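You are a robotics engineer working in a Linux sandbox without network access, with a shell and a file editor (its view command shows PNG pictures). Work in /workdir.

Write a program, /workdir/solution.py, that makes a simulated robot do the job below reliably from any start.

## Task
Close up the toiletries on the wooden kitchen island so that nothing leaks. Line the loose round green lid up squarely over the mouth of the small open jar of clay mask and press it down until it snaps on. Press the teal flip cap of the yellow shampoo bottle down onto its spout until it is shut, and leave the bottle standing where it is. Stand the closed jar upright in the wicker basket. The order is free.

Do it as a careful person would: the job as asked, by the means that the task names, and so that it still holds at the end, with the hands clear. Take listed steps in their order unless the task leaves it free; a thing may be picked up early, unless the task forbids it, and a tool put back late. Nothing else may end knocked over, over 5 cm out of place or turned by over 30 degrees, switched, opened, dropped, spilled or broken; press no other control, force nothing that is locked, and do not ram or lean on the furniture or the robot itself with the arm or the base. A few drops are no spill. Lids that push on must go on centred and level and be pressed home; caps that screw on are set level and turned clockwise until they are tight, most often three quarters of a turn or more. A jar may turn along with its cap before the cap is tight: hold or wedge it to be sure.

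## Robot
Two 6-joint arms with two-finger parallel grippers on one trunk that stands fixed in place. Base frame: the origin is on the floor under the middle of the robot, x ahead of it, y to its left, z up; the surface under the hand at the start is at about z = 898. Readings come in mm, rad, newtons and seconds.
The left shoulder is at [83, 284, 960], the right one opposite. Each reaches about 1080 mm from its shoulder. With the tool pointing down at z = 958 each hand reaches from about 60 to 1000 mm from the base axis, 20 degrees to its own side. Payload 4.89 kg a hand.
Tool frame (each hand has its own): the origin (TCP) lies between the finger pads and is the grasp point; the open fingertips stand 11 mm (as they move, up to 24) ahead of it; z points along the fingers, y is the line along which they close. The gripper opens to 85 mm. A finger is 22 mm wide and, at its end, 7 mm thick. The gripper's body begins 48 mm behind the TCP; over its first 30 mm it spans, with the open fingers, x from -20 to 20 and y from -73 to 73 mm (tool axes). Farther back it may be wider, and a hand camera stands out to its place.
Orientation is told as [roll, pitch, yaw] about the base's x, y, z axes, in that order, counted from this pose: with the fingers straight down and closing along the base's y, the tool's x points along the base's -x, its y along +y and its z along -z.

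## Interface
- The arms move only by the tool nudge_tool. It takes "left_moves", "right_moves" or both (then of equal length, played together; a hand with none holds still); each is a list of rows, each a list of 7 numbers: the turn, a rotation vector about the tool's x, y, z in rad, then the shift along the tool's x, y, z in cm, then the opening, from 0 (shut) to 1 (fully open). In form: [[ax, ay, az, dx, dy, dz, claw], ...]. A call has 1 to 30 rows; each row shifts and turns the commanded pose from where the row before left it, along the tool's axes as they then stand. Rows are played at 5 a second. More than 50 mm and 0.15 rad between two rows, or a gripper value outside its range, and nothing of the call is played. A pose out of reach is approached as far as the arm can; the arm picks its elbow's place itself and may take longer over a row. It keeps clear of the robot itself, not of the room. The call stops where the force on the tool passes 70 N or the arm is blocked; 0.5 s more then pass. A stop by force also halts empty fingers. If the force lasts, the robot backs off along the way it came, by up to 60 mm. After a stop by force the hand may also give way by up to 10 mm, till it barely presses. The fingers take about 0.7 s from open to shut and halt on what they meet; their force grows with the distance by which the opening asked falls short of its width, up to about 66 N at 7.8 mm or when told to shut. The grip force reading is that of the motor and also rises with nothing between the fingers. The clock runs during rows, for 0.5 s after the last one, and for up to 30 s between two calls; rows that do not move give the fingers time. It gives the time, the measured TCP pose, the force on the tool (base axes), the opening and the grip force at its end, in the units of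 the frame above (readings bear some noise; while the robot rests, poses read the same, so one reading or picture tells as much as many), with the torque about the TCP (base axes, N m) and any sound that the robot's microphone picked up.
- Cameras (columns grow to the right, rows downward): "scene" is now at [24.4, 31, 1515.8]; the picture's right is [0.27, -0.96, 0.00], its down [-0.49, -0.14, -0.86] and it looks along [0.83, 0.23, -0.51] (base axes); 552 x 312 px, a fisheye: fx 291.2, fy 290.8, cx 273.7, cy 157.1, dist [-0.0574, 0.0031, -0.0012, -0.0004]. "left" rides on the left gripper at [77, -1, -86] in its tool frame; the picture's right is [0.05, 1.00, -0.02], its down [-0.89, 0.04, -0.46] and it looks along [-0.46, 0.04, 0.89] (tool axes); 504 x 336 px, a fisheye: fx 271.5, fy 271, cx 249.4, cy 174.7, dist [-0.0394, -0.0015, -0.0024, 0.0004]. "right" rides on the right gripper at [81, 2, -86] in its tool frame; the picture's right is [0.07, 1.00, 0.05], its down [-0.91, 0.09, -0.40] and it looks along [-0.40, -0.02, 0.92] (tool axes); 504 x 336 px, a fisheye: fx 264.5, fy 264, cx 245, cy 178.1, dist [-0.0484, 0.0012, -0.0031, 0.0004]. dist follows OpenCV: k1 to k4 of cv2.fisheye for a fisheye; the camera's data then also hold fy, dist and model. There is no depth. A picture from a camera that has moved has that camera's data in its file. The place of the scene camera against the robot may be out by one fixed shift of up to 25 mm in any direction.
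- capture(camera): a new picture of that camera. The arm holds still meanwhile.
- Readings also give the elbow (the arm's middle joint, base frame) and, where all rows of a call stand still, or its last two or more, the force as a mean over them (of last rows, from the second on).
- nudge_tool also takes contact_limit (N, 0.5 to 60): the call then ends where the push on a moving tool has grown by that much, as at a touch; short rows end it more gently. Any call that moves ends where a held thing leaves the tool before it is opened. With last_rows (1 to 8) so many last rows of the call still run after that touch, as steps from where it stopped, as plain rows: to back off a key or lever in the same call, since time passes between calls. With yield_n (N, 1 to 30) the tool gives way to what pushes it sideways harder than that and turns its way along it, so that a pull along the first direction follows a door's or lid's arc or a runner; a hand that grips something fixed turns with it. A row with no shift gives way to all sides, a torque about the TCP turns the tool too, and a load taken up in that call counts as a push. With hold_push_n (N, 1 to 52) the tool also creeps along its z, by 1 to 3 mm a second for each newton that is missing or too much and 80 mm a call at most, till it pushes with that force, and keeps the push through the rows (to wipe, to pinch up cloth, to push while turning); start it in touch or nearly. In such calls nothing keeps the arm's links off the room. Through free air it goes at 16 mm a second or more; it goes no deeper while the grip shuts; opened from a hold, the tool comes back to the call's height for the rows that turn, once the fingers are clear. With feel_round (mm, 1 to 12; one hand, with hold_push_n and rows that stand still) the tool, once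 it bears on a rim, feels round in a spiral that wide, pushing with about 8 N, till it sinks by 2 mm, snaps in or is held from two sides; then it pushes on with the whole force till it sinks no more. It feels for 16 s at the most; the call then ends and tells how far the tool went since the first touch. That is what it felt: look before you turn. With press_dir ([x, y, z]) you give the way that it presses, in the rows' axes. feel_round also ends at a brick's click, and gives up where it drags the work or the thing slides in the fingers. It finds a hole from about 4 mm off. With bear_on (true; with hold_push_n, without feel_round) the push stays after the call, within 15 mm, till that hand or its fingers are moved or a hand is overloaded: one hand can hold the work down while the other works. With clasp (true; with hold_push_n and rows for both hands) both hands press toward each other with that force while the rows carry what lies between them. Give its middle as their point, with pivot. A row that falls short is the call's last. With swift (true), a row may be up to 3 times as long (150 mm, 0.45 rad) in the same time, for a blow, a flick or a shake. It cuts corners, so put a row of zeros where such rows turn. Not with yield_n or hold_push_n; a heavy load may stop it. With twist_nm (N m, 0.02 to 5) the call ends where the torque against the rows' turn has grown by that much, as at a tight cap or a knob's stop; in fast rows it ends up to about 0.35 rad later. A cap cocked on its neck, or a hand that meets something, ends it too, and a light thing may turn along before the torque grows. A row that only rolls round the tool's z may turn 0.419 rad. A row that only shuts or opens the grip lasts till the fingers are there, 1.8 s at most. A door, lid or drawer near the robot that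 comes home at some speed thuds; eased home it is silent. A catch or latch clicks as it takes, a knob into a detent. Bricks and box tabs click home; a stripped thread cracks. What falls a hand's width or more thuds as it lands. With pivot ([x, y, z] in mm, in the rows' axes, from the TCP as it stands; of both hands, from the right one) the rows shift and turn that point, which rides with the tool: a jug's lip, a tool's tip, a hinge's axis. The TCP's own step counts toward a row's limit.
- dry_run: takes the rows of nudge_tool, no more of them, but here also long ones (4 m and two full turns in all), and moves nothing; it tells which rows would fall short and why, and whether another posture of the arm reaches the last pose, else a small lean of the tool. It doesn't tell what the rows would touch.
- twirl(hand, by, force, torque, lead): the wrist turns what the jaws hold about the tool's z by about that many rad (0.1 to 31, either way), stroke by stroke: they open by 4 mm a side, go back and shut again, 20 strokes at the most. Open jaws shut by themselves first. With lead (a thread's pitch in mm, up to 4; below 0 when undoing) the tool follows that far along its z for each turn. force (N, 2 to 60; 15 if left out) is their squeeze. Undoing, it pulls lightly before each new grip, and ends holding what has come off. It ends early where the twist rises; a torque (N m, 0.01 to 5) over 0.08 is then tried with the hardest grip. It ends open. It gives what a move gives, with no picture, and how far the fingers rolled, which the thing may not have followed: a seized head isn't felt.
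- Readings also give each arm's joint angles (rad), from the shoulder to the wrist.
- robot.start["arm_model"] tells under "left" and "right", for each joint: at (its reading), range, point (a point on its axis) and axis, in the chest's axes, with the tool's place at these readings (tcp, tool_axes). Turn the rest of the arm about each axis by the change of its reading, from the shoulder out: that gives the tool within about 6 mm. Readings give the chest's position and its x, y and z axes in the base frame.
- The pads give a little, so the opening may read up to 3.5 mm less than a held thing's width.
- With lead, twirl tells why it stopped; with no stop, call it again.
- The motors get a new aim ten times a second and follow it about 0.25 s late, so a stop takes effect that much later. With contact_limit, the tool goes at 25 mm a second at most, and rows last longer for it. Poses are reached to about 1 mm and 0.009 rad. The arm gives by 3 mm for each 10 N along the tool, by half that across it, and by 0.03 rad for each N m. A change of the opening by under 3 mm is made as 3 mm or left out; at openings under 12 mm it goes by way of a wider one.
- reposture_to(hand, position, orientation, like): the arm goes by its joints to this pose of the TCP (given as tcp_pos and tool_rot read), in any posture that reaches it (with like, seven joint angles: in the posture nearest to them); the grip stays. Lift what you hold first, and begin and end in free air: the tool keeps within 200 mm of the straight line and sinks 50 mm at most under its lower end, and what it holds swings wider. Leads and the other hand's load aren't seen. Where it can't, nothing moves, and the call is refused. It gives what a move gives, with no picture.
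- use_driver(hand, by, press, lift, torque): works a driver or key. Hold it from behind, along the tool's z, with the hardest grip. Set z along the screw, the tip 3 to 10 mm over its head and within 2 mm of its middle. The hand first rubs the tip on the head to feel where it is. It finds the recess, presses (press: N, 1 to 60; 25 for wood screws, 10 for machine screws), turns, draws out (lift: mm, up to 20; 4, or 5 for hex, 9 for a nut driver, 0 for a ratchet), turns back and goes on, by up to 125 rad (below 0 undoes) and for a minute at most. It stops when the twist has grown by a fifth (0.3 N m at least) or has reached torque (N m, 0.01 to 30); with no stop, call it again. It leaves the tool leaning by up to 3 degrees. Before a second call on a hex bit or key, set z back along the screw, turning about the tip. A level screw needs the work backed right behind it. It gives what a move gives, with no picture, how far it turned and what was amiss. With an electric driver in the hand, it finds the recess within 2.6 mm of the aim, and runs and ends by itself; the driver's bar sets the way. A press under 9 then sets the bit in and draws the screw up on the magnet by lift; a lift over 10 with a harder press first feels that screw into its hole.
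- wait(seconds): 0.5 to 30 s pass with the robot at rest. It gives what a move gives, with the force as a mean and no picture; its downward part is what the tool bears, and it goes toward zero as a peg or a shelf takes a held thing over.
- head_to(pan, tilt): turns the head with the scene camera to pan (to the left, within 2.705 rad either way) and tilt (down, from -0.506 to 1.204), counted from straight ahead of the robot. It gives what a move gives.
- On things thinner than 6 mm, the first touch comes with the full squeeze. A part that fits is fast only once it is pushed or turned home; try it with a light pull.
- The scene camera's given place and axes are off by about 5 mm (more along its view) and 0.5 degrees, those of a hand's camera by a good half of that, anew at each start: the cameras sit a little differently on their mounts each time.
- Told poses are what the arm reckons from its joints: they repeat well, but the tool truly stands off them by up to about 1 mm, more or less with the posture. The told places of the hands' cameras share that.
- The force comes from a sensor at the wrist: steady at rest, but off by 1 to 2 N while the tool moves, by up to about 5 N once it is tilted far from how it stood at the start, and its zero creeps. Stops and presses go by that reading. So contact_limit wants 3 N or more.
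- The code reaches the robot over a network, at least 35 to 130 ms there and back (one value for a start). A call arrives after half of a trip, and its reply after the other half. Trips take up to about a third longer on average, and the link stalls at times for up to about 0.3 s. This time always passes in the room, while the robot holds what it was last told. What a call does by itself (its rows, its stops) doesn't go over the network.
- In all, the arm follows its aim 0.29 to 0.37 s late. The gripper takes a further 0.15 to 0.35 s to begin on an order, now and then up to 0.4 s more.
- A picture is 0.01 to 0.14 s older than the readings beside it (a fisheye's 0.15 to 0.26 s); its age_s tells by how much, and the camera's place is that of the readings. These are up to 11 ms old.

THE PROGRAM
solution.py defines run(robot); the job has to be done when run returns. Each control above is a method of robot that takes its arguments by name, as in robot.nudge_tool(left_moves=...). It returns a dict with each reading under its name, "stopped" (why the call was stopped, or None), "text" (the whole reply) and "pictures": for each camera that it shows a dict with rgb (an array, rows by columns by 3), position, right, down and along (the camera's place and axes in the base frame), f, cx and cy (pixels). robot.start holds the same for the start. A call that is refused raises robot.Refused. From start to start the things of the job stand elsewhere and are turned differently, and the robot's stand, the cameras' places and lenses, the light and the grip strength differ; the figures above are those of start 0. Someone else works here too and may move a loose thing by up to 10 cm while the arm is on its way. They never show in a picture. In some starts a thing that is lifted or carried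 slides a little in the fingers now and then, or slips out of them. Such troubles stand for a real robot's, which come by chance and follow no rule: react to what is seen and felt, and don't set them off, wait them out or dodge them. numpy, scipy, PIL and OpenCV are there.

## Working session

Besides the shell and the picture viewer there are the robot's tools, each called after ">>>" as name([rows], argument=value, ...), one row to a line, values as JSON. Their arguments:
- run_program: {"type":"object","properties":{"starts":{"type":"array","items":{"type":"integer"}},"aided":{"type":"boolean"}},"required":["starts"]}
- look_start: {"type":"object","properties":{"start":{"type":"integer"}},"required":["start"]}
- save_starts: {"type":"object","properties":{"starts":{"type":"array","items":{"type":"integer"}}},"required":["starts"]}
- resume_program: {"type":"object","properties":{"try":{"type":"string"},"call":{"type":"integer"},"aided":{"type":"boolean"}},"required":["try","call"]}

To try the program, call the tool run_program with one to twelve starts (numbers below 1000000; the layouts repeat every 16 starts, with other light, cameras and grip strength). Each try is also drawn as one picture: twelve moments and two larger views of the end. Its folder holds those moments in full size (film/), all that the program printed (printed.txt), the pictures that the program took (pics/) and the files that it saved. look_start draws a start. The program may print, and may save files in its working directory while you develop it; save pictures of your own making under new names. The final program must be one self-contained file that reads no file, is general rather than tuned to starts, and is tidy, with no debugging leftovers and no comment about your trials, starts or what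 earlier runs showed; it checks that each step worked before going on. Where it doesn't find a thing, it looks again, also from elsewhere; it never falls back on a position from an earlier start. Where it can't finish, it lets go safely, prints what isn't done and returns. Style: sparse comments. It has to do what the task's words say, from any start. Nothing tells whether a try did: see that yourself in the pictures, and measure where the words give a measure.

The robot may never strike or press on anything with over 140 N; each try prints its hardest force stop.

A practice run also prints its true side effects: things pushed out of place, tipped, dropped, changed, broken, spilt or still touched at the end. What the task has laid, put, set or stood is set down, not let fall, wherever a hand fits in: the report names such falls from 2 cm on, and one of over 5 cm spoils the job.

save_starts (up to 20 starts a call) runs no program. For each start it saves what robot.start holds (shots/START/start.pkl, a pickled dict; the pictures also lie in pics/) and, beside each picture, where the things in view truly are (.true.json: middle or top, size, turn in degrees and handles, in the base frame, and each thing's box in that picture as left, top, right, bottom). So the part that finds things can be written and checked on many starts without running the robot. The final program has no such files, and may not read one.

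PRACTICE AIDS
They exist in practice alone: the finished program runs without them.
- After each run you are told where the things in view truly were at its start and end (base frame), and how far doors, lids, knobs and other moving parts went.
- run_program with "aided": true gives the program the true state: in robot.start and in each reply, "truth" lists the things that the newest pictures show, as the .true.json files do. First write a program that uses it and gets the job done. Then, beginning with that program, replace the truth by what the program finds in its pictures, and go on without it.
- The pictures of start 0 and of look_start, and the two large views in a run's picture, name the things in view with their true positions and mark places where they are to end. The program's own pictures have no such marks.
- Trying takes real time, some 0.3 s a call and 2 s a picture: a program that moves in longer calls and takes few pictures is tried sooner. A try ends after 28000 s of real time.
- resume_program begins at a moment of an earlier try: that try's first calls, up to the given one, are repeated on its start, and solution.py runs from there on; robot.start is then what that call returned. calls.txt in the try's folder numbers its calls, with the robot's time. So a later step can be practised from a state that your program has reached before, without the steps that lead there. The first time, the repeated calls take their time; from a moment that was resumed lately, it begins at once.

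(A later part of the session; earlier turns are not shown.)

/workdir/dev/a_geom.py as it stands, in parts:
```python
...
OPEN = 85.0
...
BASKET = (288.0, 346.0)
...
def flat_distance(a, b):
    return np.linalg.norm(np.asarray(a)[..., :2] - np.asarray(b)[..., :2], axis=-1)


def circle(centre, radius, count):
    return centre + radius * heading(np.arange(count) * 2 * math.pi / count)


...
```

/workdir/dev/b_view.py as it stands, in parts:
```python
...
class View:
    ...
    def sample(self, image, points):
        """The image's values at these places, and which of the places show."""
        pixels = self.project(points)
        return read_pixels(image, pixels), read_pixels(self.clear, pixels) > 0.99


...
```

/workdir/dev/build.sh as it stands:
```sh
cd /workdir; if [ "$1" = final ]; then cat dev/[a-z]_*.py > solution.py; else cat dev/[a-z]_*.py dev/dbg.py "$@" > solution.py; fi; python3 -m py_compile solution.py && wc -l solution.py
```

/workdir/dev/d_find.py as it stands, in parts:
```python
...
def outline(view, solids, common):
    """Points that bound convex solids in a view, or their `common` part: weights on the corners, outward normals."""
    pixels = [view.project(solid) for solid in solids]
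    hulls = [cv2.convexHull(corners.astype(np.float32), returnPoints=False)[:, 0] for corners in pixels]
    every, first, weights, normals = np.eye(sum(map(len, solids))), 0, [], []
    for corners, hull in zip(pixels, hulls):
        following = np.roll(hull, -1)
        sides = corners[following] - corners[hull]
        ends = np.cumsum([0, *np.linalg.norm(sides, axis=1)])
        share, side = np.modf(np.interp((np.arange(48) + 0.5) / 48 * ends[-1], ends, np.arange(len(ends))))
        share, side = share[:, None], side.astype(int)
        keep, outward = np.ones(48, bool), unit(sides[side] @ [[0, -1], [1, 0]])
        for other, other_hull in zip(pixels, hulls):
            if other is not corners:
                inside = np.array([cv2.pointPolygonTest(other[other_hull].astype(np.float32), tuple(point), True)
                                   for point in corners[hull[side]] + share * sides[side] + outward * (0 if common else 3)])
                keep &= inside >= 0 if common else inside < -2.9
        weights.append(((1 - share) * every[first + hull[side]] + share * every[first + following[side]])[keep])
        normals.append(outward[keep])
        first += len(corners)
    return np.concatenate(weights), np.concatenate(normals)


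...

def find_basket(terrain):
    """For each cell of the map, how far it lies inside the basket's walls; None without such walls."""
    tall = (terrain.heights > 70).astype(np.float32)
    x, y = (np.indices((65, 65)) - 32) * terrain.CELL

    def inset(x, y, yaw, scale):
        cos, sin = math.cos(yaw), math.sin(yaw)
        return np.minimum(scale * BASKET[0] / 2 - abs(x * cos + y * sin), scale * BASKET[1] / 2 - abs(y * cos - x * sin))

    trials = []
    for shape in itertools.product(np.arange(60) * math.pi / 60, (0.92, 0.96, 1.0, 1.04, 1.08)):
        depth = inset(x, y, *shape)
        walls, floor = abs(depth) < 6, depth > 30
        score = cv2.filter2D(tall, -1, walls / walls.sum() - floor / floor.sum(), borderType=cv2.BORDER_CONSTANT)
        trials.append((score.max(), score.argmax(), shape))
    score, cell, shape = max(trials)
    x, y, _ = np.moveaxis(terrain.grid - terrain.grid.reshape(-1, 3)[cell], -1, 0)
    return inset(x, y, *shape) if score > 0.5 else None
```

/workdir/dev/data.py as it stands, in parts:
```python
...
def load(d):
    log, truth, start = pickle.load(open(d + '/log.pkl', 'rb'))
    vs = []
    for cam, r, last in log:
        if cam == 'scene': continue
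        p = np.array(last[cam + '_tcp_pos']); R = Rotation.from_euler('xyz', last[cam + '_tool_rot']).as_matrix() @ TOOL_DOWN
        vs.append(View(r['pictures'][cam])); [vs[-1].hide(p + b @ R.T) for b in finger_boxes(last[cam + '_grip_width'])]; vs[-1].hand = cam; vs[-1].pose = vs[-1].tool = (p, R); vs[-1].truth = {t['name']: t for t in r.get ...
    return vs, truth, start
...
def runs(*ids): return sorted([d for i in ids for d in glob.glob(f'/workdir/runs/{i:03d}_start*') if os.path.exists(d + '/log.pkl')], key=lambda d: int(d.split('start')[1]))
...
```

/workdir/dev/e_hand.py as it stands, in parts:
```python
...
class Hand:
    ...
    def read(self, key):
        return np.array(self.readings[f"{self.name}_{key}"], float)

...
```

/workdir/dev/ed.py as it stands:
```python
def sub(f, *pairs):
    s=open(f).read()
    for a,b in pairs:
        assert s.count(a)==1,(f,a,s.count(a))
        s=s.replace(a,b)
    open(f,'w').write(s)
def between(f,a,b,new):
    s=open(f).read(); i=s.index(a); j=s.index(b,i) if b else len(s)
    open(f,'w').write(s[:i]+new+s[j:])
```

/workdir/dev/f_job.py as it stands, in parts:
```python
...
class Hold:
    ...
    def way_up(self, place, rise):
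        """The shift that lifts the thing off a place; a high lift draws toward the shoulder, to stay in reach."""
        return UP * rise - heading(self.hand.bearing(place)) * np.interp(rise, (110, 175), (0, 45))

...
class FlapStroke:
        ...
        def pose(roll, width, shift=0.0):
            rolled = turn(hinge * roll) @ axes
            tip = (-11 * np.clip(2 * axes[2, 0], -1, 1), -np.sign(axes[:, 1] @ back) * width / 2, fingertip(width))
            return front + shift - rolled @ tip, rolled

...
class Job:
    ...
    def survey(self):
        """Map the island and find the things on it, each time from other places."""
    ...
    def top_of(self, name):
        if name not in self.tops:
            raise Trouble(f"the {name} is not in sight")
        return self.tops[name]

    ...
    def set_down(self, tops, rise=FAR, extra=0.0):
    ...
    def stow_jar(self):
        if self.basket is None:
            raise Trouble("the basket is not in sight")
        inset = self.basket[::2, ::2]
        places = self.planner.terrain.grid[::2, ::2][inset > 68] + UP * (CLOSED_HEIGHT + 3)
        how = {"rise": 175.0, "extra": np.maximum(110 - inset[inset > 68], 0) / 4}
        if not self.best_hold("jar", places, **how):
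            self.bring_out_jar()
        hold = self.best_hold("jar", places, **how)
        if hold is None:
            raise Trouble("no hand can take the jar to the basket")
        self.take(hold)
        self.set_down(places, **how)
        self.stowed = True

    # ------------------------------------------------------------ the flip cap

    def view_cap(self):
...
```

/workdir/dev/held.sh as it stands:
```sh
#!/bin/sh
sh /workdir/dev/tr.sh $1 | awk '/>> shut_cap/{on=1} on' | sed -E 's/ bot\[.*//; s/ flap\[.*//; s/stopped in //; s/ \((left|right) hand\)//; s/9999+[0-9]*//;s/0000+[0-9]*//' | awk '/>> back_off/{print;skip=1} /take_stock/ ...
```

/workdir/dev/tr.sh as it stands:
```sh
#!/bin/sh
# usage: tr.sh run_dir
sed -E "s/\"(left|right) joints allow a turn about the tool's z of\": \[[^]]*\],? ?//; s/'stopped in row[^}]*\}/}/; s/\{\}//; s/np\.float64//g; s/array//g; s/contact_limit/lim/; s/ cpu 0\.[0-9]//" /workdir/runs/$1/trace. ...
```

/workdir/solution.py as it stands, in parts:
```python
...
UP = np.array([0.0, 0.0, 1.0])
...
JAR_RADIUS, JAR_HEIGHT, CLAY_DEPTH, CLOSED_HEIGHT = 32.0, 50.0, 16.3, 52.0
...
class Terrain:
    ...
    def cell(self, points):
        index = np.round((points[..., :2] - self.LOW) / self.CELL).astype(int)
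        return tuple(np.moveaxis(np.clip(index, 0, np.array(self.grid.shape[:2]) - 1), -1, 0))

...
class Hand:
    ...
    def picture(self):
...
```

```bash
cd /workdir && cp bak/final028.py solution.py; for n in 0 2 4 8 9 13; do echo == $n; sh dev/tr.sh 035_start$n | awk '/close_jar/{on=1} /pic.*jar\[/{match($0,/jar\[[^]]*\] t[0-9]+/); j=substr($0,RSTART,RLENGTH)} on&&/take_stock|best_hold|\*\*|!! (set|take)|stow_jar/{print $0 "   TRUE " j}' | sed -E 's/, \[\(\[[^]]*\]\)\]//; s/ cpu [0-9.]+//; s/0000+[0-9]*//; s/9999+[0-9]*//; s/ +/ /g' | cut -c1-200; done
```

```text
== 0
 >> best_hold ('left', 'jar', (-0.75), 1.5) TRUE jar[736.0, 425.0, 922.0] t0
 ** tipped TRUE jar[605.0, 160.0, 958.0] t86
 >> take_stock (900.0, {'jar': ([581.8, 170.1, 933.8])}, ([581.8, 170.1, 933.8, 3.1, 1.5, 52. ])) TRUE jar[603.0, 165.0, 931.0] t84
 >> best_hold ('right', 'jar', (0.44), (-1.4700427619987506)) TRUE jar[603.0, 165.0, 931.0] t84
 >> take_stock (901.0, {'jar': ([456.7, -27.9, 948.8])}, None) TRUE jar[457.0, -29.0, 922.0] t0
 >> best_hold ('right', 'jar', -0.2, 0.0) TRUE jar[457.0, -29.0, 922.0] t0
 >> best_hold ('right', 'jar', -0.2, 0.0) TRUE jar[457.0, -29.0, 922.0] t0
 >> stow_jar None TRUE jar[839.0, 16.0, 928.0] t0
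== 2
 >> best_hold ('right', 'jar', (-0.75), 1.5) TRUE jar[720.0, 40.0, 932.0] t0
 ** tipped TRUE jar[631.0, 15.0, 973.0] t85
 >> take_stock (912.5, {'jar': ([615. , -0.2, 944.2])}, ([615. , -0.2, 944.2, 3.9, 1.5, 52. ])) TRUE jar[630.0, 15.0, 941.0] t83
 >> best_hold ('left', 'jar', (0.64), -1.67) TRUE jar[630.0, 15.0, 941.0] t83
 >> best_hold ('left', 'jar', (0.64), -1.67) TRUE jar[630.0, 15.0, 941.0] t83
 !! set_down the jar found nothing to stand on TRUE jar[521.0, -64.0, 997.0] t178
 !! set_down the jar found nothing to stand on TRUE jar[457.0, -161.0, 997.0] t178
 !! set_down the jar found nothing to stand on TRUE jar[585.0, -64.0, 997.0] t178
 !! set_down the jar found nothing to stand on TRUE jar[457.0, -160.0, 997.0] t178
 >> take_stock (904.9, {'jar': ([ 459.1, -157.7, 958.5])}, ([ 459.1, -157.7, 958.5, -0.2, 3.1, 52. ])) TRUE jar[460.0, -158.0, 936.0] t180
 >> best_hold ('right', 'jar', (0.64), -1.6715926535897931) TRUE jar[460.0, -158.0, 936.0] t180
 >> take_stock (908.3, {'jar': ([497.9, -27.9, 948.5])}, ([497.9, -27.9, 948.5, 2.1, 1.5, 52. ])) TRUE jar[509.0, -49.0, 940.0] t84
 >> best_hold ('right', 'jar', (0.44), (-1.4699889797199124)) TRUE jar[509.0, -49.0, 940.0] t84
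 >> take_stock (913.3, {'jar': ([ 518.9, -158.3, 957.3])}, None) TRUE jar[519.0, -158.0, 932.0] t0
 >> best_hold ('right', 'jar', -0.2, 0.0) TRUE jar[519.0, -158.0, 932.0] t0
 >> best_hold ('right', 'jar', -0.2, 0.0) TRUE jar[519.0, -158.0, 932.0] t0
 >> stow_jar None TRUE jar[903.0, -223.0, 938.0] t0
== 4
 >> best_hold ('right', 'jar', (-0.75), 1.5) TRUE jar[652.0, -123.0, 917.0] t0
 ** tipped TRUE jar[563.0, -212.0, 956.0] t86
 >> take_stock (896.5, {'jar': ([ 555.7, -190.6, 927.7])}, ([ 555.7, -190.6, 927.7, 2.1, 1.5, 52. ])) TRUE jar[566.0, -209.0, 926.0] t84
 >> best_hold ('right', 'jar', (0.64), -1.67) TRUE jar[566.0, -209.0, 926.0] t84
 >> best_hold ('right', 'jar', (0.64), -1.67) TRUE jar[566.0, -209.0, 926.0] t84
 !! take the jar does not stay in sight TRUE jar[566.0, -209.0, 926.0] t84
 >> take_stock (898.0, {'jar': ([ 554.6, -187.1, 937.5])}, ([ 554.6, -187.1, 937.5, 2.1, 1.5, 52. ])) TRUE jar[566.0, -209.0, 926.0] t84
 >> best_hold ('right', 'jar', (0.44), (-1.4699407883859545)) TRUE jar[566.0, -209.0, 926.0] t84
 >> take_stock (896.5, , None) TRUE jar[457.0, -254.0, 917.0] t0
 !! best_hold the jar is not in sight TRUE jar[457.0, -254.0, 917.0] t0
 !! stow_jar the jar is not in sight TRUE jar[457.0, -254.0, 917.0] t0
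 >> take_stock (896.0, {'jar': ([ 459.2, -252.5, 942.2])}, None) TRUE jar[457.0, -254.0, 917.0] t0
 >> best_hold ('right', 'jar', 0.0, 0.0) TRUE jar[457.0, -254.0, 917.0] t0
 >> best_hold ('right', 'jar', 0.0, 0.0) TRUE jar[457.0, -254.0, 917.0] t0
 >> stow_jar None TRUE jar[871.0, -255.0, 923.0] t0
== 8
 >> best_hold ('right', 'jar', (-0.75), 1.5) TRUE jar[682.0, -224.0, 924.0] t0
 ** tipped TRUE jar[664.0, -112.0, 958.0] t86
 >> take_stock (900.9, {'jar': ([649.1, -96.2, 932.2])}, ([649.1, -96.2, 932.2, 2.4, 1.5, 52. ])) TRUE jar[664.0, -110.0, 933.0] t84
 >> best_hold ('right', 'jar', (0.64), -1.67) TRUE jar[664.0, -110.0, 933.0] t84
 >> best_hold ('right', 'jar', (0.64), -1.67) TRUE jar[664.0, -110.0, 933.0] t84
 !! set_down the jar found nothing to stand on TRUE jar[456.0, -128.0, 985.0] t179
 !! set_down the jar found nothing to stand on TRUE jar[456.0, -256.0, 985.0] t179
 !! set_down the jar found nothing to stand on TRUE jar[456.0, -128.0, 985.0] t179
 !! set_down the jar found nothing to stand on TRUE jar[456.0, -256.0, 985.0] t179
 >> take_stock (900.0, {'jar': ([ 455.5, -257. , 953.4])}, ([ 455.5, -257. , 953.4, -0.3, 3.1, 52. ])) TRUE jar[456.0, -258.0, 928.0] t180
 >> best_hold ('right', 'jar', (0.64), -1.6715926535897931) TRUE jar[456.0, -258.0, 928.0] t180
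 >> take_stock (900.0, {'jar': ([ 530.4, -231.7, 935.4])}, ([ 530.4, -231.7, 935.4, 4.6, 1.5, 52. ])) TRUE jar[535.0, -210.0, 933.0] t84
 >> best_hold ('right', 'jar', (0.44), (-1.4700849796415556)) TRUE jar[535.0, -210.0, 933.0] t84
 >> take_stock (900.0, {'jar': ([ 424.4, -194.9, 947.7])}, None) TRUE jar[425.0, -194.0, 924.0] t0
 >> best_hold ('right', 'jar', 0.0, 0.0) TRUE jar[425.0, -194.0, 924.0] t0
 >> best_hold ('right', 'jar', 0.0, 0.0) TRUE jar[425.0, -194.0, 924.0] t0
 >> stow_jar None TRUE jar[840.0, -399.0, 930.0] t0
== 9
 >> best_hold ('left', 'jar', (-0.85), 1.5) TRUE jar[683.0, 129.0, 932.0] t0
 ** tipped TRUE jar[573.0, 45.0, 965.0] t86
 >> take_stock (908.5, {'jar': ([588.4, 64.3, 944.6])}, ([588.4, 64.3, 944.6, 1.1, 1.5, 52. ])) TRUE jar[578.0, 44.0, 940.0] t84
 >> best_hold ('right', 'jar', (0.64), -1.67) TRUE jar[578.0, 44.0, 940.0] t84
 >> best_hold ('right', 'jar', (0.64), -1.67) TRUE jar[578.0, 44.0, 940.0] t84
 !! take the jar does not stay in sight TRUE jar[578.0, 44.0, 940.0] t84
 >> take_stock (902.9, {'jar': ([587.6, 65.3, 943.8])}, ([587.6, 65.3, 943.8, 1.1, 1.5, 52. ])) TRUE jar[578.0, 44.0, 940.0] t84
 >> best_hold ('left', 'jar', (0.44), (-1.4699742399587807)) TRUE jar[578.0, 44.0, 940.0] t84
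 >> take_stock (908.4, {'jar': ([488.3, -28.7, 957.7])}, None) TRUE jar[489.0, -31.0, 932.0] t0
 >> best_hold ('right', 'jar', -0.4, 0.0) TRUE jar[489.0, -31.0, 932.0] t0
 >> best_hold ('right', 'jar', -0.4, 0.0) TRUE jar[489.0, -31.0, 932.0] t0
 >> stow_jar None TRUE jar[983.0, -207.0, 938.0] t0
== 13
 >> best_hold ('right', 'jar', (-0.75), 1.5) TRUE jar[721.0, -15.0, 925.0] t0
 ** tipped TRUE jar[627.0, -83.0, 962.0] t86
 >> take_stock (901.7, {'jar': ([618.3, -63. , 940.2])}, ([618.3, -63. , 940.2, 2.1, 1.5, 52. ])) TRUE jar[626.0, -83.0, 933.0] t84
 >> best_hold ('right', 'jar', (0.64), -1.67) TRUE jar[626.0, -83.0, 933.0] t84
 >> best_hold ('right', 'jar', (0.64), -1.67) TRUE jar[626.0, -83.0, 933.0] t84
 !! take the jar does not stay in sight TRUE jar[626.0, -83.0, 933.0] t84
 >> take_stock (902.0, {'jar': ([617.4, -62.5, 940.9])}, ([617.4, -62.5, 940.9, 2.1, 1.5, 52. ])) TRUE jar[626.0, -83.0, 933.0] t84
 >> best_hold ('right', 'jar', (0.44), (-1.4700137259362696)) TRUE jar[626.0, -83.0, 933.0] t84
 >> take_stock (901.7, {'jar': ([ 489.7, -158.1, 950.7])}, None) TRUE jar[488.0, -159.0, 925.0] t0
 >> best_hold ('right', 'jar', 0.0, 0.0) TRUE jar[488.0, -159.0, 925.0] t0
 >> best_hold ('right', 'jar', 0.0, 0.0) TRUE jar[488.0, -159.0, 925.0] t0
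 >> stow_jar None TRUE jar[871.0, -465.0, 931.0] t0
```

```bash
cd /workdir && cat > /tmp/a5.py <<'E'
exec(open('/workdir/dev/data.py').read())
def weave(view, foot):
    shade = np.log(view.smooth[..., 1] + 10)
    grain = abs(shade - cv2.GaussianBlur(shade, (0, 0), 3))
    values, shown = view.sample(grain, np.concatenate([circle(foot, radius, 60) for radius in range(50, 90, 4)]))
    return np.median(values[shown]), shown.mean()
P=[];N=[]
for d in runs(18,21,24,35):
    vs,T,st=load(d); p=[];n=[]
    for v in vs[16:]:
        t=v.truth.get('clay mask jar')
        if not t: continue
        foot=np.array([*t['centre'][:2],t['foot_top_z'][0]])
        if not 170<np.linalg.norm(v.tool[0]-foot)<260 and not (155<np.linalg.norm(v.tool[0]-foot)<260): continue
        inb=flat_distance(foot,T['wicker basket']['centre'])<125
        w=weave(v,foot)
        if w[1]>.3 or inb: (p if inb else n).append(round(float(w[0]),3))
    P+=p;N+=n; print(d[14:],p,max(n))
print(np.sort(P)[:5],np.sort(N)[-8:],np.median(N))
E
python3 /tmp/a5.py 2>&1 | grep -v Warn | tail -48
```

```text
  return _methods._mean(a, axis=axis, dtype=dtype,
  ret = ret.dtype.type(ret / rcount)
035_start0 [0.04] 0.008
035_start2 [0.04] 0.008
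035_start4 [0.038] 0.025
035_start8 [0.035] 0.007
035_start9 [0.04] 0.01
035_start13 [0.035] 0.013
018_start32 [0.037] 0.006
021_start32 [0.04] 0.007
018_start33 [0.031] 0.009
018_start34 [0.037] 0.009
018_start35 [0.045] 0.013
021_start35 [0.047] 0.014
018_start36 [0.037] 0.014
018_start37 [0.037] 0.008
018_start38 [0.036] 0.016
018_start39 [0.043] 0.007
021_start40 [0.034] 0.008
021_start41 [0.035] 0.005
018_start42 [0.041] 0.011
021_start42 [0.04] 0.011
021_start43 [0.041] 0.011
021_start44 [0.037] 0.026
018_start45 [0.038] 0.006
018_start46 [0.038] 0.008
018_start47 [0.038] 0.024
021_start48 [0.031] 0.006
021_start49 [0.036] 0.007
021_start50 [0.037] 0.008
021_start52 [0.034] 0.017
021_start63 [0.04] 0.026
024_start64 [0.039] 0.01
024_start65 [0.035] 0.011
024_start66 [0.033] 0.008
024_start67 [0.045] 0.012
024_start68 [0.035] 0.01
024_start69 [0.034] 0.009
024_start70 [0.036] 0.005
024_start71 [0.037] 0.009
024_start72 [0.034] 0.007
024_start73 [0.04] 0.005
024_start74 [0.037] 0.011
024_start75 [0.04] 0.013
[0.03 0.03 0.03 0.03 0.03] [0.01 0.01 0.02 0.02 0.02 0.03 0.03 0.03] 0.007
```

```bash
cd /workdir && python3 - <<'E'
exec(open('dev/ed.py').read())
sub('dev/d_find.py',
('''def find_basket(terrain):''','''def shows_wicker(view, place):
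    """Whether the ground round this place has the strong grain of a weave."""
    shade = np.log(view.smooth[..., 1] + 10)
    ground = np.array([circle(place, radius, 60) for radius in range(50, 90, 4)])
    grain, shown = view.sample(abs(shade - cv2.GaussianBlur(shade, (0, 0), 3)), ground)
    return (grain[shown] > 0.027).sum() > shown.sum() / 2


def find_basket(terrain):'''))
sub('dev/f_job.py',
("""        self.set_down(places, **how)
        self.stowed = True
""","""        self.set_down(places, **how)
        if not shows_wicker(hold.hand.picture(), self.tops["jar"] - UP * CLOSED_HEIGHT):
            self.survey()
        self.stowed = self.basket is not None and self.basket[self.planner.terrain.cell(self.top_of("jar"))] > 0
"""))
E
sh dev/build.sh final; awk 'length>120{print FILENAME": "FNR": "length": "$0}' dev/[a-z]_*.py; python3 -m pyflakes solution.py 2>&1 | head; python3 - <<'E'
import re,collections
s=open('/workdir/solution.py').read()
names=set(re.findall(r'def (\w+)',s))|set(re.findall(r'\b([A-Z][A-Z_]{2,})\b',s))|set(re.findall(r'self\.(\w+)',s))
print([n for n in names if len(re.findall(r'\b'+n+r'\b',s))<2])
E
grep -n "#" solution.py | grep -v -- "-----"
```

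```text
1563 solution.py
dev/a_geom.py: 81: 127:     """Poses for coming down on a place with the tips of the shut fingers; last, that to which a hard press bends the wrist."""
dev/c_map.py: 95: 121:         # A raised point counts if more pairs see it than see through it; one with nothing under it needs a further vote.
dev/d_find.py: 67: 124:                                    for point in corners[hull[side]] + share * sides[side] + outward * (0 if common else 3)])
dev/d_find.py: 302: 121:         return np.minimum(scale * BASKET[0] / 2 - abs(x * cos + y * sin), scale * BASKET[1] / 2 - abs(y * cos - x * sin))
dev/f_job.py: 4: 122:     """How a hand holds the lid or the jar: the tool's lean, and the thing's top and its upward axis in the tool frame."""
dev/f_job.py: 64: 122:         self.astride = [pose(first, OPEN, shift) for shift in (wide + UP * (depth + 11), close + UP * (depth + 6), close)]
dev/f_job.py: 74: 127:     LEANS = {"lid": (0.0, -0.15, 0.15, -0.3, 0.3), "jar": (0.0, -0.2, 0.2, -0.3, -0.4, 0.4, -0.5, -0.6, 0.6, -0.7, -0.8, -0.9)}
dev/f_job.py: 223: 124:         tcps = (tops[:, None] - axes @ hold.top).reshape(-1, 1, 3) + np.outer((0, 0.3, 0.65, 1), hold.way_up(tops[0], rise))
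python3.13: No module named pyflakes
['STEREO_SGBM_MODE_HH', 'run', 'BORDER_CONSTANT', 'INTER_LINEAR', 'THRESH_OTSU']
27:# Nominal sizes; the pictures refine them.
310:        # A raised point counts if more pairs see it than see through it; one with nothing under it needs a further vote.
727:        # Rows count from the commanded pose, which is followed here; small lags of the joints are not chased.
919:        # An upright hand is best; one that leans sees more with its camera on top.
941:                # A pair covers most with the camera beyond the fingers.
1246:            # The open fingers feel for the surface, then rise by what they grow in shutting.
1365:            # Held aside as far as there is room, the lid hides less of the jar.
1408:            # Without a snap, lifting the jar by its lid shows whether that is fast.
```

```bash
cd /workdir && python3 - <<'E'
exec(open('dev/ed.py').read())
sub('dev/a_geom.py',('"""Poses for coming down on a place with the tips of the shut fingers; last, that to which a hard press bends the wrist."""',
 '"""Poses for coming down on a place with the shut fingertips, and that to which a hard press bends the wrist."""'))
sub('dev/c_map.py',("# A raised point counts if more pairs see it than see through it; one with nothing under it needs a further vote.",
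 "# A raised point counts if more pairs see it than see through it; a void under it costs it a vote."))
sub('dev/d_find.py',
("""        for other, other_hull in zip(pixels, hulls):
            if other is not corners:
                inside = np.array([cv2.pointPolygonTest(other[other_hull].astype(np.float32), tuple(point), True)
                                   for point in corners[hull[side]] + share * sides[side] + outward * (0 if common else 3)])
""","""        points = corners[hull[side]] + share * sides[side] + outward * (0 if common else 3)
        for other, other_hull in zip(pixels, hulls):
            if other is not corners:
                inside = np.array([cv2.pointPolygonTest(other[other_hull].astype(np.float32), tuple(point), True)
                                   for point in points])
"""),
("""        return np.minimum(scale * BASKET[0] / 2 - abs(x * cos + y * sin), scale * BASKET[1] / 2 - abs(y * cos - x * sin))
""","""        return np.minimum(scale * BASKET[0] / 2 - abs(x * cos + y * sin),
                          scale * BASKET[1] / 2 - abs(y * cos - x * sin))
"""))
sub('dev/f_job.py',
("the tool's lean, and the thing's top and its upward axis in the tool frame.","the tool's lean, and the thing's top and upward axis in the tool frame."),
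("""        self.astride = [pose(first, OPEN, shift) for shift in (wide + UP * (depth + 11), close + UP * (depth + 6), close)]
""","""        self.astride = [pose(first, OPEN, shift)
                        for shift in (wide + UP * (depth + 11), close + UP * (depth + 6), close)]
"""),
("""0.3), "jar": (0.0, -0.2""","""0.3),
             "jar": (0.0, -0.2"""),
("""        tcps = (tops[:, None] - axes @ hold.top).reshape(-1, 1, 3) + np.outer((0, 0.3, 0.65, 1), hold.way_up(tops[0], rise))
""","""        way = np.outer((0, 0.3, 0.65, 1), hold.way_up(tops[0], rise))
        tcps = (tops[:, None] - axes @ hold.top).reshape(-1, 1, 3) + way
"""),
("""        self.stowed = self.basket is not None and self.basket[self.planner.terrain.cell(self.top_of("jar"))] > 0
""","""        inside = self.basket is not None and self.basket[self.planner.terrain.cell(self.top_of("jar"))] > 0
        self.stowed = inside and self.snapped and self.tumbled is None
"""))
E
sh dev/build.sh; awk 'length>120{print FILENAME": "FNR}' dev/[a-z]_*.py
```

```text
1618 solution.py
```

>>> run_program(starts=[42,29,220,221,222,223,228,229,234,235,227,231], aided=true)

```text
start 42: the program ran to its end; ended at 337 s after 168 calls; force stops 0; side effects: none; picture: runs/036_start42/film.png
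truly, at the start (base frame, mm): clay mask jar middle [624.0, -181.0, 921.0], turned 176.0 degrees; junior shampoo bottle flip lid middle [947.0, 61.0, 1112.0], turned to 103.3 degrees (shut 0.0, open 150.0); cart basket top [1020.0, -274.0, 902.0], turned 49.0 degrees; lid middle [602.0, -45.0, 901.0], turned -54.0 degrees
truly, at the end (base frame, mm): junior shampoo bottle flip lid middle [925.0, 42.0, 1097.0], turned to -0.0 degrees (shut 0.0, open 150.0); cart basket top [1020.0, -274.0, 902.0], turned 49.0 degrees
truly, parts that move: junior shampoo bottle flip lid turns from 0 (shut) to 150 (open) degrees: 103.3 at the start, -0 to 103.3 on the way, -0 at the end; left island basket slides from 0 (shut) to 240 (open) mm: 0 at the start, 0 to 0 on the way, 0 at the end; right island basket slides from 0 (shut) to 240 (open) mm: 0 at the start, 0 to 0 on the way, 0 at the end
Done.

start 29: the program ran to its end; ended at 364 s after 193 calls; force stops 0; side effects: none; picture: runs/036_start29/film.png
truly, at the start (base frame, mm): clay mask jar middle [723.0, -13.0, 925.0], turned -12.0 degrees; junior shampoo bottle flip lid middle [982.0, -46.0, 1107.0], turned to 139.2 degrees (shut 0.0, open 150.0); pineapple can middle [621.0, -246.0, 955.0], turned 84.0 degrees; lid middle [600.0, -121.0, 905.0], turned -47.0 degrees; sliced beets can middle [765.0, -163.0, 955.0], turned 106.0 degrees
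truly, at the end (base frame, mm): clay mask jar middle [888.0, -448.0, 931.0], turned -46.0 degrees; junior shampoo bottle flip lid middle [951.0, -70.0, 1100.0], turned to -0.0 degrees (shut 0.0, open 150.0); cart basket top [908.0, -431.0, 906.0], turned 139.0 degrees
truly, parts that move: junior shampoo bottle flip lid turns from 0 (shut) to 150 (open) degrees: 139.2 at the start, -0 to 139.2 on the way, -0 at the end; left island basket slides from 0 (shut) to 240 (open) mm: 0 at the start, 0 to 0 on the way, 0 at the end; right island basket slides from 0 (shut) to 240 (open) mm: 0 at the start, 0 to 0 on the way, 0 at the end
Done.

start 220: the program ran to its end; ended at 344 s after 176 calls; force stops 0; side effects: none; picture: runs/036_start220/film.png
truly, at the start (base frame, mm): clay mask jar middle [600.0, 63.0, 928.0], turned -166.0 degrees; lid middle [523.0, -13.0, 908.0], turned -40.0 degrees; brown sugar canister middle [655.0, -216.0, 988.0], turned -86.0 degrees
truly, at the end (base frame, mm): clay mask jar middle [951.0, -64.0, 933.0], turned -128.0 degrees; junior shampoo bottle flip lid middle [767.0, 241.0, 1103.0], turned to -0.0 degrees (shut 0.0, open 150.0)
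truly, parts that move: junior shampoo bottle flip lid turns from 0 (shut) to 150 (open) degrees: 105.8 at the start, -0 to 105.8 on the way, -0 at the end; left island basket slides from 0 (shut) to 240 (open) mm: 0 at the start, 0 to 0 on the way, 0 at the end; right island basket slides from 0 (shut) to 240 (open) mm: 0 at the start, 0 to 0 on the way, 0 at the end
Done.

start 221: the program ran to its end; ended at 656 s after 376 calls; force stops 0; side effects: none; picture: runs/036_start221/film.png
truly, at the start (base frame, mm): clay mask jar middle [723.0, -13.0, 925.0], turned -12.0 degrees; junior shampoo bottle flip lid middle [982.0, -46.0, 1107.0], turned to 139.2 degrees (shut 0.0, open 150.0)
truly, at the end (base frame, mm): clay mask jar middle [872.0, -465.0, 931.0], turned -46.0 degrees; junior shampoo bottle flip lid middle [951.0, -70.0, 1100.0], turned to -0.0 degrees (shut 0.0, open 150.0)
truly, parts that move: junior shampoo bottle flip lid turns from 0 (shut) to 150 (open) degrees: 139.2 at the start, -0 to 139.2 on the way, -0 at the end; left island basket slides from 0 (shut) to 240 (open) mm: 0 at the start, 0 to 0 on the way, 0 at the end; right island basket slides from 0 (shut) to 240 (open) mm: 0 at the start, 0 to 0 on the way, 0 at the end
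Trouble in trying to snap the lid on the jar: the arm was stopped on its way: stopped in row 4 (right hand): the held thing left the tool; the commanded pose is now the measured one
Trouble in trying to snap the lid on the jar: no hand can take the lid to the jar
Trouble in trying to snap the lid on the jar: the fingers did not come down beside the lid
Done.

start 222: the program ran to its end; ended at 334 s after 176 calls; force stops 0; side effects: none; picture: runs/036_start222/film.png
truly, at the start (base frame, mm): clay mask jar middle [670.0, 180.0, 931.0], turned -163.0 degrees; junior shampoo bottle flip lid middle [930.0, 346.0, 1121.0], turned to 104.9 degrees (shut 0.0, open 150.0); cart basket top [991.0, -124.0, 912.0], turned 47.0 degrees; lid middle [584.0, -3.0, 911.0], turned -41.0 degrees
truly, at the end (base frame, mm): clay mask jar middle [951.0, -112.0, 937.0], turned -144.0 degrees; junior shampoo bottle flip lid middle [910.0, 323.0, 1106.0], turned to -0.0 degrees (shut 0.0, open 150.0)
truly, parts that move: junior shampoo bottle flip lid turns from 0 (shut) to 150 (open) degrees: 104.9 at the start, -0 to 104.9 on the way, -0 at the end; left island basket slides from 0 (shut) to 240 (open) mm: 0 at the start, 0 to 0 on the way, 0 at the end; right island basket slides from 0 (shut) to 240 (open) mm: 0 at the start, 0 to 0 on the way, 0 at the end
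Done.

start 223: the program ran to its end; ended at 319 s after 176 calls; force stops 0; side effects: none; picture: runs/036_start223/film.png
truly, at the start (base frame, mm): clay mask jar middle [525.0, 93.0, 932.0], turned 58.0 degrees; junior shampoo bottle flip lid middle [782.0, 293.0, 1113.0], turned to 138.9 degrees (shut 0.0, open 150.0); lid middle [590.0, -14.0, 912.0], turned -44.0 degrees; junior shampoo bottle middle [756.0, 264.0, 1004.0], turned -42.0 degrees
truly, at the end (base frame, mm): junior shampoo bottle flip lid middle [756.0, 264.0, 1107.0], turned to -0.0 degrees (shut 0.0, open 150.0); cart basket top [977.0, 58.0, 913.0], turned -90.0 degrees
truly, parts that move: junior shampoo bottle flip lid turns from 0 (shut) to 150 (open) degrees: 138.9 at the start, -0 to 138.9 on the way, -0 at the end; left island basket slides from 0 (shut) to 240 (open) mm: 0 at the start, 0 to 0 on the way, 0 at the end; right island basket slides from 0 (shut) to 240 (open) mm: 0 at the start, 0 to 0 on the way, 0 at the end
Done.

start 228: the program ran to its end; ended at 330 s after 178 calls; force stops 0; side effects: none; picture: runs/036_start228/film.png
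truly, at the start (base frame, mm): clay mask jar middle [653.0, -119.0, 917.0], turned -74.0 degrees; junior shampoo bottle flip lid middle [856.0, 63.0, 1101.0], turned to 131.2 degrees (shut 0.0, open 150.0); cart basket top [912.0, -259.0, 899.0], turned 120.0 degrees; spaghetti box middle [676.0, 113.0, 1023.0], turned -115.0 degrees
truly, at the end (base frame, mm): clay mask jar middle [872.0, -272.0, 923.0], turned -150.0 degrees; junior shampoo bottle flip lid middle [827.0, 39.0, 1093.0], turned to -0.0 degrees (shut 0.0, open 150.0); cart basket top [912.0, -259.0, 899.0], turned 120.0 degrees
truly, parts that move: junior shampoo bottle flip lid turns from 0 (shut) to 150 (open) degrees: 131.2 at the start, -0 to 131.2 on the way, -0 at the end; left island basket slides from 0 (shut) to 240 (open) mm: 0 at the start, 0 to 0 on the way, 0 at the end; right island basket slides from 0 (shut) to 240 (open) mm: 0 at the start, 0 to 0 on the way, 0 at the end
Done.

start 229: the program ran to its end; ended at 337 s after 185 calls; force stops 0; side effects: none; picture: runs/036_start229/film.png
truly, at the start (base frame, mm): clay mask jar middle [710.0, 116.0, 921.0], turned 6.0 degrees; junior shampoo bottle flip lid middle [912.0, 59.0, 1101.0], turned to 146.3 degrees (shut 0.0, open 150.0); cart basket top [802.0, -231.0, 903.0], turned -141.0 degrees; lid middle [558.0, -60.0, 902.0], turned -45.0 degrees
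truly, at the end (base frame, mm): clay mask jar middle [824.0, -273.0, 927.0], turned -10.0 degrees; junior shampoo bottle flip lid middle [882.0, 32.0, 1097.0], turned to -0.0 degrees (shut 0.0, open 150.0); cart basket top [802.0, -231.0, 903.0], turned -141.0 degrees
truly, parts that move: junior shampoo bottle flip lid turns from 0 (shut) to 150 (open) degrees: 146.3 at the start, -0 to 146.3 on the way, -0 at the end; left island basket slides from 0 (shut) to 240 (open) mm: 0 at the start, 0 to 0 on the way, 0 at the end; right island basket slides from 0 (shut) to 240 (open) mm: 0 at the start, 0 to 0 on the way, 0 at the end
Done.

start 234: the program ran to its end; ended at 1180 s after 661 calls; force stops 0; side effects: cream jar tipped; picture: runs/036_start234/film.png
truly, at the start (base frame, mm): clay mask jar middle [624.0, -181.0, 921.0], turned 176.0 degrees; junior shampoo bottle flip lid middle [947.0, 61.0, 1112.0], turned to 103.3 degrees (shut 0.0, open 150.0); cart basket top [1020.0, -274.0, 902.0], turned 49.0 degrees
truly, at the end (base frame, mm): clay mask jar middle [711.0, -84.0, 927.0], turned 175.0 degrees; junior shampoo bottle flip lid middle [925.0, 42.0, 1097.0], turned to -0.0 degrees (shut 0.0, open 150.0); cart basket top [1020.0, -274.0, 902.0], turned 49.0 degrees
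truly, parts that move: junior shampoo bottle flip lid turns from 0 (shut) to 150 (open) degrees: 103.3 at the start, -0 to 103.3 on the way, -0 at the end; left island basket slides from 0 (shut) to 240 (open) mm: 0 at the start, 0 to 0 on the way, 0 at the end; right island basket slides from 0 (shut) to 240 (open) mm: 0 at the start, 0 to 0 on the way, 0 at the end
Trouble in trying to stand the closed jar in the basket: the jar found nothing to stand on
Trouble in trying to stand the closed jar in the basket: the jar found nothing to stand on
Trouble in trying to stand the closed jar in the basket: the jar found nothing to stand on
Trouble in trying to set upright what has tumbled: the jar found nothing to stand on
Trouble in trying to snap the lid on the jar: the jar is not in sight
Trouble in trying to snap the lid on the jar: the jar is not in sight
Trouble in trying to snap the lid on the jar: the jar is not in sight
Not done: snap the lid on the jar; stand the closed jar in the basket

start 235: the program ran to its end; ended at 328 s after 184 calls; force stops 0; side effects: none; picture: runs/036_start235/film.png
truly, at the start (base frame, mm): clay mask jar middle [535.0, 273.0, 917.0], turned 82.0 degrees; junior shampoo bottle flip lid middle [679.0, 414.0, 1101.0], turned to 131.4 degrees (shut 0.0, open 150.0); cart basket top [767.0, -72.0, 898.0], turned 76.0 degrees; junior shampoo bottle middle [656.0, 384.0, 990.0], turned -38.0 degrees; lid middle [544.0, 86.0, 897.0], turned -33.0 degrees
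truly, at the end (base frame, mm): clay mask jar middle [728.0, -80.0, 923.0], turned 33.0 degrees; junior shampoo bottle flip lid middle [657.0, 384.0, 1092.0], turned to -0.0 degrees (shut 0.0, open 150.0)
truly, parts that move: junior shampoo bottle flip lid turns from 0 (shut) to 150 (open) degrees: 131.4 at the start, -0 to 131.4 on the way, -0 at the end; left island basket slides from 0 (shut) to 240 (open) mm: 0 at the start, 0 to 0 on the way, 0 at the end; right island basket slides from 0 (shut) to 240 (open) mm: 0 at the start, 0 to 0 on the way, 0 at the end
Done.

start 227: the program ran to its end; ended at 351 s after 189 calls; force stops 0; side effects: none; picture: runs/036_start227/film.png
truly, at the start (base frame, mm): clay mask jar middle [815.0, 282.0, 919.0], turned 177.0 degrees; junior shampoo bottle flip lid middle [968.0, 288.0, 1104.0], turned to 129.7 degrees (shut 0.0, open 150.0); lid middle [570.0, -45.0, 899.0], turned -47.0 degrees
truly, at the end (base frame, mm): clay mask jar middle [984.0, -176.0, 925.0], turned -172.0 degrees; junior shampoo bottle flip lid middle [941.0, 263.0, 1095.0], turned to -0.0 degrees (shut 0.0, open 150.0)
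truly, parts that move: junior shampoo bottle flip lid turns from 0 (shut) to 150 (open) degrees: 129.7 at the start, -0 to 129.7 on the way, -0 at the end; left island basket slides from 0 (shut) to 240 (open) mm: 0 at the start, 0 to 0 on the way, 0 at the end; right island basket slides from 0 (shut) to 240 (open) mm: 0 at the start, 0 to 0 on the way, 0 at the end
Done.

start 231: the program ran to its end; ended at 429 s after 245 calls; force stops 0; side effects: none; picture: runs/036_start231/film.png
truly, at the start (base frame, mm): clay mask jar middle [838.0, 124.0, 934.0], turned 86.0 degrees; junior shampoo bottle flip lid middle [924.0, 222.0, 1113.0], turned to 148.1 degrees (shut 0.0, open 150.0); lid middle [532.0, -78.0, 914.0], turned -45.0 degrees
truly, at the end (base frame, mm): clay mask jar middle [904.0, -304.0, 940.0], turned 56.0 degrees; junior shampoo bottle flip lid middle [893.0, 195.0, 1109.0], turned to -0.0 degrees (shut 0.0, open 150.0)
truly, parts that move: junior shampoo bottle flip lid turns from 0 (shut) to 150 (open) degrees: 148.1 at the start, -0 to 148.1 on the way, -0 at the end; left island basket slides from 0 (shut) to 240 (open) mm: 0 at the start, 0 to 0 on the way, 0 at the end; right island basket slides from 0 (shut) to 240 (open) mm: 0 at the start, 0 to 0 on the way, 0 at the end
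Trouble in trying to snap the lid on the jar: the lid did not come up
Done.
```

```bash
cd /workdir && cp bak/final028.py solution.py; grep -l leant runs/036*/trace.txt; sh dev/tr.sh 036_start234 | grep take_stock | head -1; sh dev/tr.sh 036_start234 | awk '/close_jar/{on=1} on' | sed -E 's/ (bot|flap)\[[^]]*\] t-?[0-9.]+//g; s/ +/ /g' | cut -c1-210 | head -90
```

```text
  >> take_stock (900.0, {'jar': ([ 626.9, -179.5,  949.3]), 'lid': ([601.4, -41.7, 901.7])}, [([ 934.9,   51.8, 1094.5])], None) cpu 5.7
 >> close_jar None cpu 1.2
 >> best_hold ('right', 'jar', -0.4, 0.0)
 >> best_hold ('right', 'jar', -0.4, 0.0)
133 t246 r 4 [ 624.1 -181.2 1055.4] F [ 0.3 0.1 -1.2] w 85.3 0 
135 pic 33 lid[624.0, -181.0, 945.0] t0 jar[624.0, -181.0, 921.0] t0
 >> look None
 >> sight (0.5, {'jar': ([ 624.4, -180.7, 948.1])}, {'lid': 0.997, 'jar': 1.003})
136 t251 r 14 {'lim': 8} [ 623.9 -180.9 986.7] F [ 0.3 -0.3 0.1] w 85.3 0 
138 pic 34 lid[624.0, -181.0, 945.0] t0 jar[624.0, -181.0, 921.0] t0
 >> look None
 >> sight (0.2, {'jar': ([ 624.2, -180.9, 948. ])}, {'lid': 0.997, 'jar': 1.003})
 >> sight (0.2, {'jar': ([ 624.3, -180.7, 948.6])}, {'lid': 0.993, 'jar': 1.003})
139 t256 r 14 {'lim': 4} [ 623.9 -181. 944.9] F [ 0.3 -0.4 -1.3] w 85.3 0 
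140 t259 r 1 [ 623.8 -181.2 945.2] F [-0.4 -0.1 -1. ] w 70.9 85 
141 t262 r 10 [ 623.7 -181.6 1054.6] F [ 0.2 -1.4 -0.9] w 70.6 82 {'heard': 'pop'} 
143 pic 35 lid[623.0, -182.0, 1057.0] t1 jar[624.0, -181.0, 921.0] t0
 >> look (([ 1.6, 0.1, -5.6]), ([ 23.2, 0.1, -52.4]), ([ 623.1, -181.9, 1060.4]))
 >> take None
144 t269 r 26 [ 956.7 -262.3 1123.2] F [-0.5 -0.9 0. ] w 69.8 81 
146 pic 36 lid[953.0, -264.0, 1130.0] t1 jar[624.0, -181.0, 921.0] t0
 >> look (([ 1.2, 0.1, -11.3]), ([ 24.3, 0.2, -51.9]), ([ 953.7, -264.3, 1133.9]))
147 t277 r 30 {'lim': 6} [ 999.1 -256.2 983.8] F [-0.8 -0.3 -0.3] w 69.8 81 
148 t279 r 4 {'lim': 6} [1004.8 -255.1 964.8] F [-0.1 -0.3 -0.4] w 69.8 81 
150 pic 37 lid[1001.0, -257.0, 972.0] t1 jar[624.0, -181.0, 921.0] t0
 >> look (([ 1.2, -0. , -11.2]), ([ 24.2, 0. , -52. ]), ([1001.6, -256.8, 975.5]))
151 t285 r 18 {'lim': 4} [1003. -254.8 929.9] F [ 0.2 -0.9 -1.1] w 69.8 81 
 !! set_down the jar found nothing to stand on 
 !! stow_jar the jar found nothing to stand on 
152 t288 r 11 [1001.5 -254.6 1083.3] F [-0.1 -1.1 -0.2] w 69.8 82 {'right hand out of reach, approached as far as the arm can': 'row 11 (row 11: joint 3 at its end (1 is at the shoulder); short by 6.0 mm and 0.
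153 t289 r 1 [1000.6 -254.5 1090.2] F [-0.7 -0.9 -0.9] w 69.8 81 
154 t295 r 27 [ 713.8 33.6 1051.4] F [-1. -1. -1.9] w 69.8 81 
156 pic 38 lid[712.0, 31.0, 1058.0] t1 jar[624.0, -181.0, 921.0] t0
 >> look (([ 1.1, 0. , -11.1]), ([ 24.7, 0.1, -51.7]), ([ 711.9, 30.3, 1062. ]))
157 t301 r 19 {'lim': 6} [713.7 34.6 961.4] F [-0.2 -0.8 -0.3] w 69.8 82 
159 pic 39 lid[712.0, 32.0, 968.0] t0 jar[624.0, -181.0, 921.0] t0
 >> look (([ 1.2, -0.1, -11.2]), ([ 24.2, -0. , -51.9]), ([711.7, 31.4, 972. ]))
160 t307 r 18 {'lim': 4} [713.8 35.1 926.6] F [-0.9 -0.3 -0.8] w 69.8 81 
 !! set_down the jar found nothing to stand on 
161 t310 r 11 [ 586.3 3.3 1050.6] F [-0.4 -0.4 -1.1] w 69.8 82 
163 pic 40 lid[584.0, 0.0, 1058.0] t1 jar[624.0, -181.0, 921.0] t0
 >> look (([ 1.2, -0.1, -11.2]), ([ 24.4, -0.1, -51.8]), ([ 584.5, 0.1, 1061.2]))
164 t316 r 19 {'lim': 6} [586.3 3.3 961.9] F [-1.2 -0.7 -0.5] w 69.8 81 
166 pic 41 lid[584.0, 0.0, 969.0] t0 jar[624.0, -181.0, 921.0] t0
 >> look (([ 1.2, -0. , -11.2]), ([ 24.3, 0.1, -51.9]), ([584.5, 0.1, 972.7]))
167 t322 r 18 {'lim': 4} [586. 3.6 926.8] F [-1.1 -0.5 -0.6] w 69.8 82 
 !! set_down the jar found nothing to stand on 
168 t325 r 10 [ 650.2 -92.9 1051.6] F [-0.8 -0.4 -1.1] w 69.8 82 
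170 pic 42 lid[647.0, -95.0, 1058.0] t0 jar[624.0, -181.0, 921.0] t0
 >> look (([ 1.1, -0. , -11.3]), ([ 24.4, 0. , -51.8]), ([ 647.6, -95.5, 1062.2]))
171 t331 r 19 {'lim': 6} [651. -92.5 962.3] F [-1.1 -0.3 -0.3] w 69.8 82 
173 pic 43 lid[648.0, -95.0, 969.0] t0 jar[624.0, -181.0, 921.0] t0
 >> look (([ 1.1, 0. , -11.2]), ([ 24.5, -0.1, -51.8]), ([648.3, -95.2, 973. ]))
174 t337 r 18 {'lim': 4} [651.2 -93.7 928.4] F [-0.3 -0.7 -0.4] w 69.8 82 
 !! set_down the jar found nothing to stand on 
175 t339 r 8 {'lim': 4} [651.3 -93.8 915.9] F [-0.7 -0.3 0.8] w 69.8 81 stopped in row 6 (right hand): touch
176 t340 r 1 [651.3 -93.8 915.9] F [-0.3 -0.1 -0.5] w 85.0 0 
177 t341 r 1 [651.3 -93.8 928.4] F [-0.1 -1.3 -1.8] w 85.0 0 
 >> back_off None cpu 1.5
178 t347 r 23 [ 329.7 -519.2 1340.1] F [-0.6 -0.8 -0.4] w 85.0 0 
179 t353 l 22 [ 561. -45.9 1231.2] F [ 0. 1. -0.5] w 85.3 0 
181 pic 44 lid[647.0, -99.0, 901.0] t0 jar[624.0, -181.0, 921.0] t0
182 t355 l 2 [ 504.9 -76.9 1231.4] F [-0.6 0.6 -0.6] w 85.3 0 
184 pic 45 lid[647.0, -99.0, 901.0] t0 jar[624.0, -181.0, 921.0] t0
185 t359 l 8 [ 697.5 149. 1231.9] F [-1.1 0.3 -0.9] w 85.3 0 
187 pic 46 lid[647.0, -99.0, 901.0] t0 jar[624.0, -181.0, 921.0] t0
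188 t362 l 2 [ 652.1 104.4 1231.5] F [-1. 0.9 -0.7] w 85.3 0 
190 pic 47 lid[647.0, -99.0, 901.0] t0 jar[624.0, -181.0, 921.0] t0
191 t366 l 7 [ 864. 188. 1231.7] F [-1. 0.3 -0.5] w 85.3 0 
193 pic 48 jar[624.0, -181.0, 921.0] t0
194 t368 l 2 [ 831.3 132.7 1231.8] F [-1.2 0.6 -0.7] w 85.3 0 
196 pic 49 lid[647.0, -99.0, 901.0] t0 jar[624.0, -181.0, 921.0] t0
197 t371 l 4 [ 851.7 -26. 1229.4] F [-0.7 0.9 -0.7] w 85.3 0 
199 pic 50 lid[647.0, -99.0, 901.0] t0 jar[624.0, -181.0, 921.0] t0
200 t374 l 2 [ 805.8 -69.8 1230.3] F [-1.1 0.7 -0.6] w 85.3 0 
202 pic 51 lid[647.0, -99.0, 901.0] t0 jar[624.0, -181.0, 921.0] t0
203 t383 l 28 [ 330.3 520. 1339.5] F [ 0.5 -0.3 0.6] w 85.3 0 
204 t387 r 14 [ 614.5 -211.8 1231.7] F [-0.4 -1. -0.7] w 85.0 0 
206 pic 52 lid[647.0, -99.0, 901.0] t0 jar[624.0, -181.0, 921.0] t0
207 t389 r 2 [ 646.7 -266.6 1232.3] F [-0.6 -1.3 -0.3] w 85.0 0 
209 pic 53 lid[647.0, -99.0, 901.0] t0 jar[624.0, -181.0, 921.0] t0
210 t393 r 4 [ 648.4 -404.9 1231.5] F [ 0.1 -1. -0.1] w 85.0 0 
212 pic 54 lid[647.0, -99.0, 901.0] t0 jar[624.0, -181.0, 921.0] t0
213 t395 r 2 [ 664.4 -467. 1231.4] F [ 0.4 -0.3 -0.1] w 85.0 0 
215 pic 55 jar[624.0, -181.0, 921.0] t0
216 t399 r 5 [ 858.4 -425.3 1232.5] F [ 0.3 -1.4 -0.6] w 85.0 0 
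218 pic 56 jar[624.0, -181.0, 921.0] t0
219 t401 r 2 [ 874.4 -487. 1232.3] F [-0.1 -0.9 0.4] w 85.0 0 
221 pic 57 jar[624.0, -181.0, 921.0] t0
222 t405 r 7 [ 929.4 -236.5 1238.9] F [ 0.4 -0.8 0.7] w 85.0 0 
224 pic 58 jar[624.0, -181.0, 921.0] t0
```

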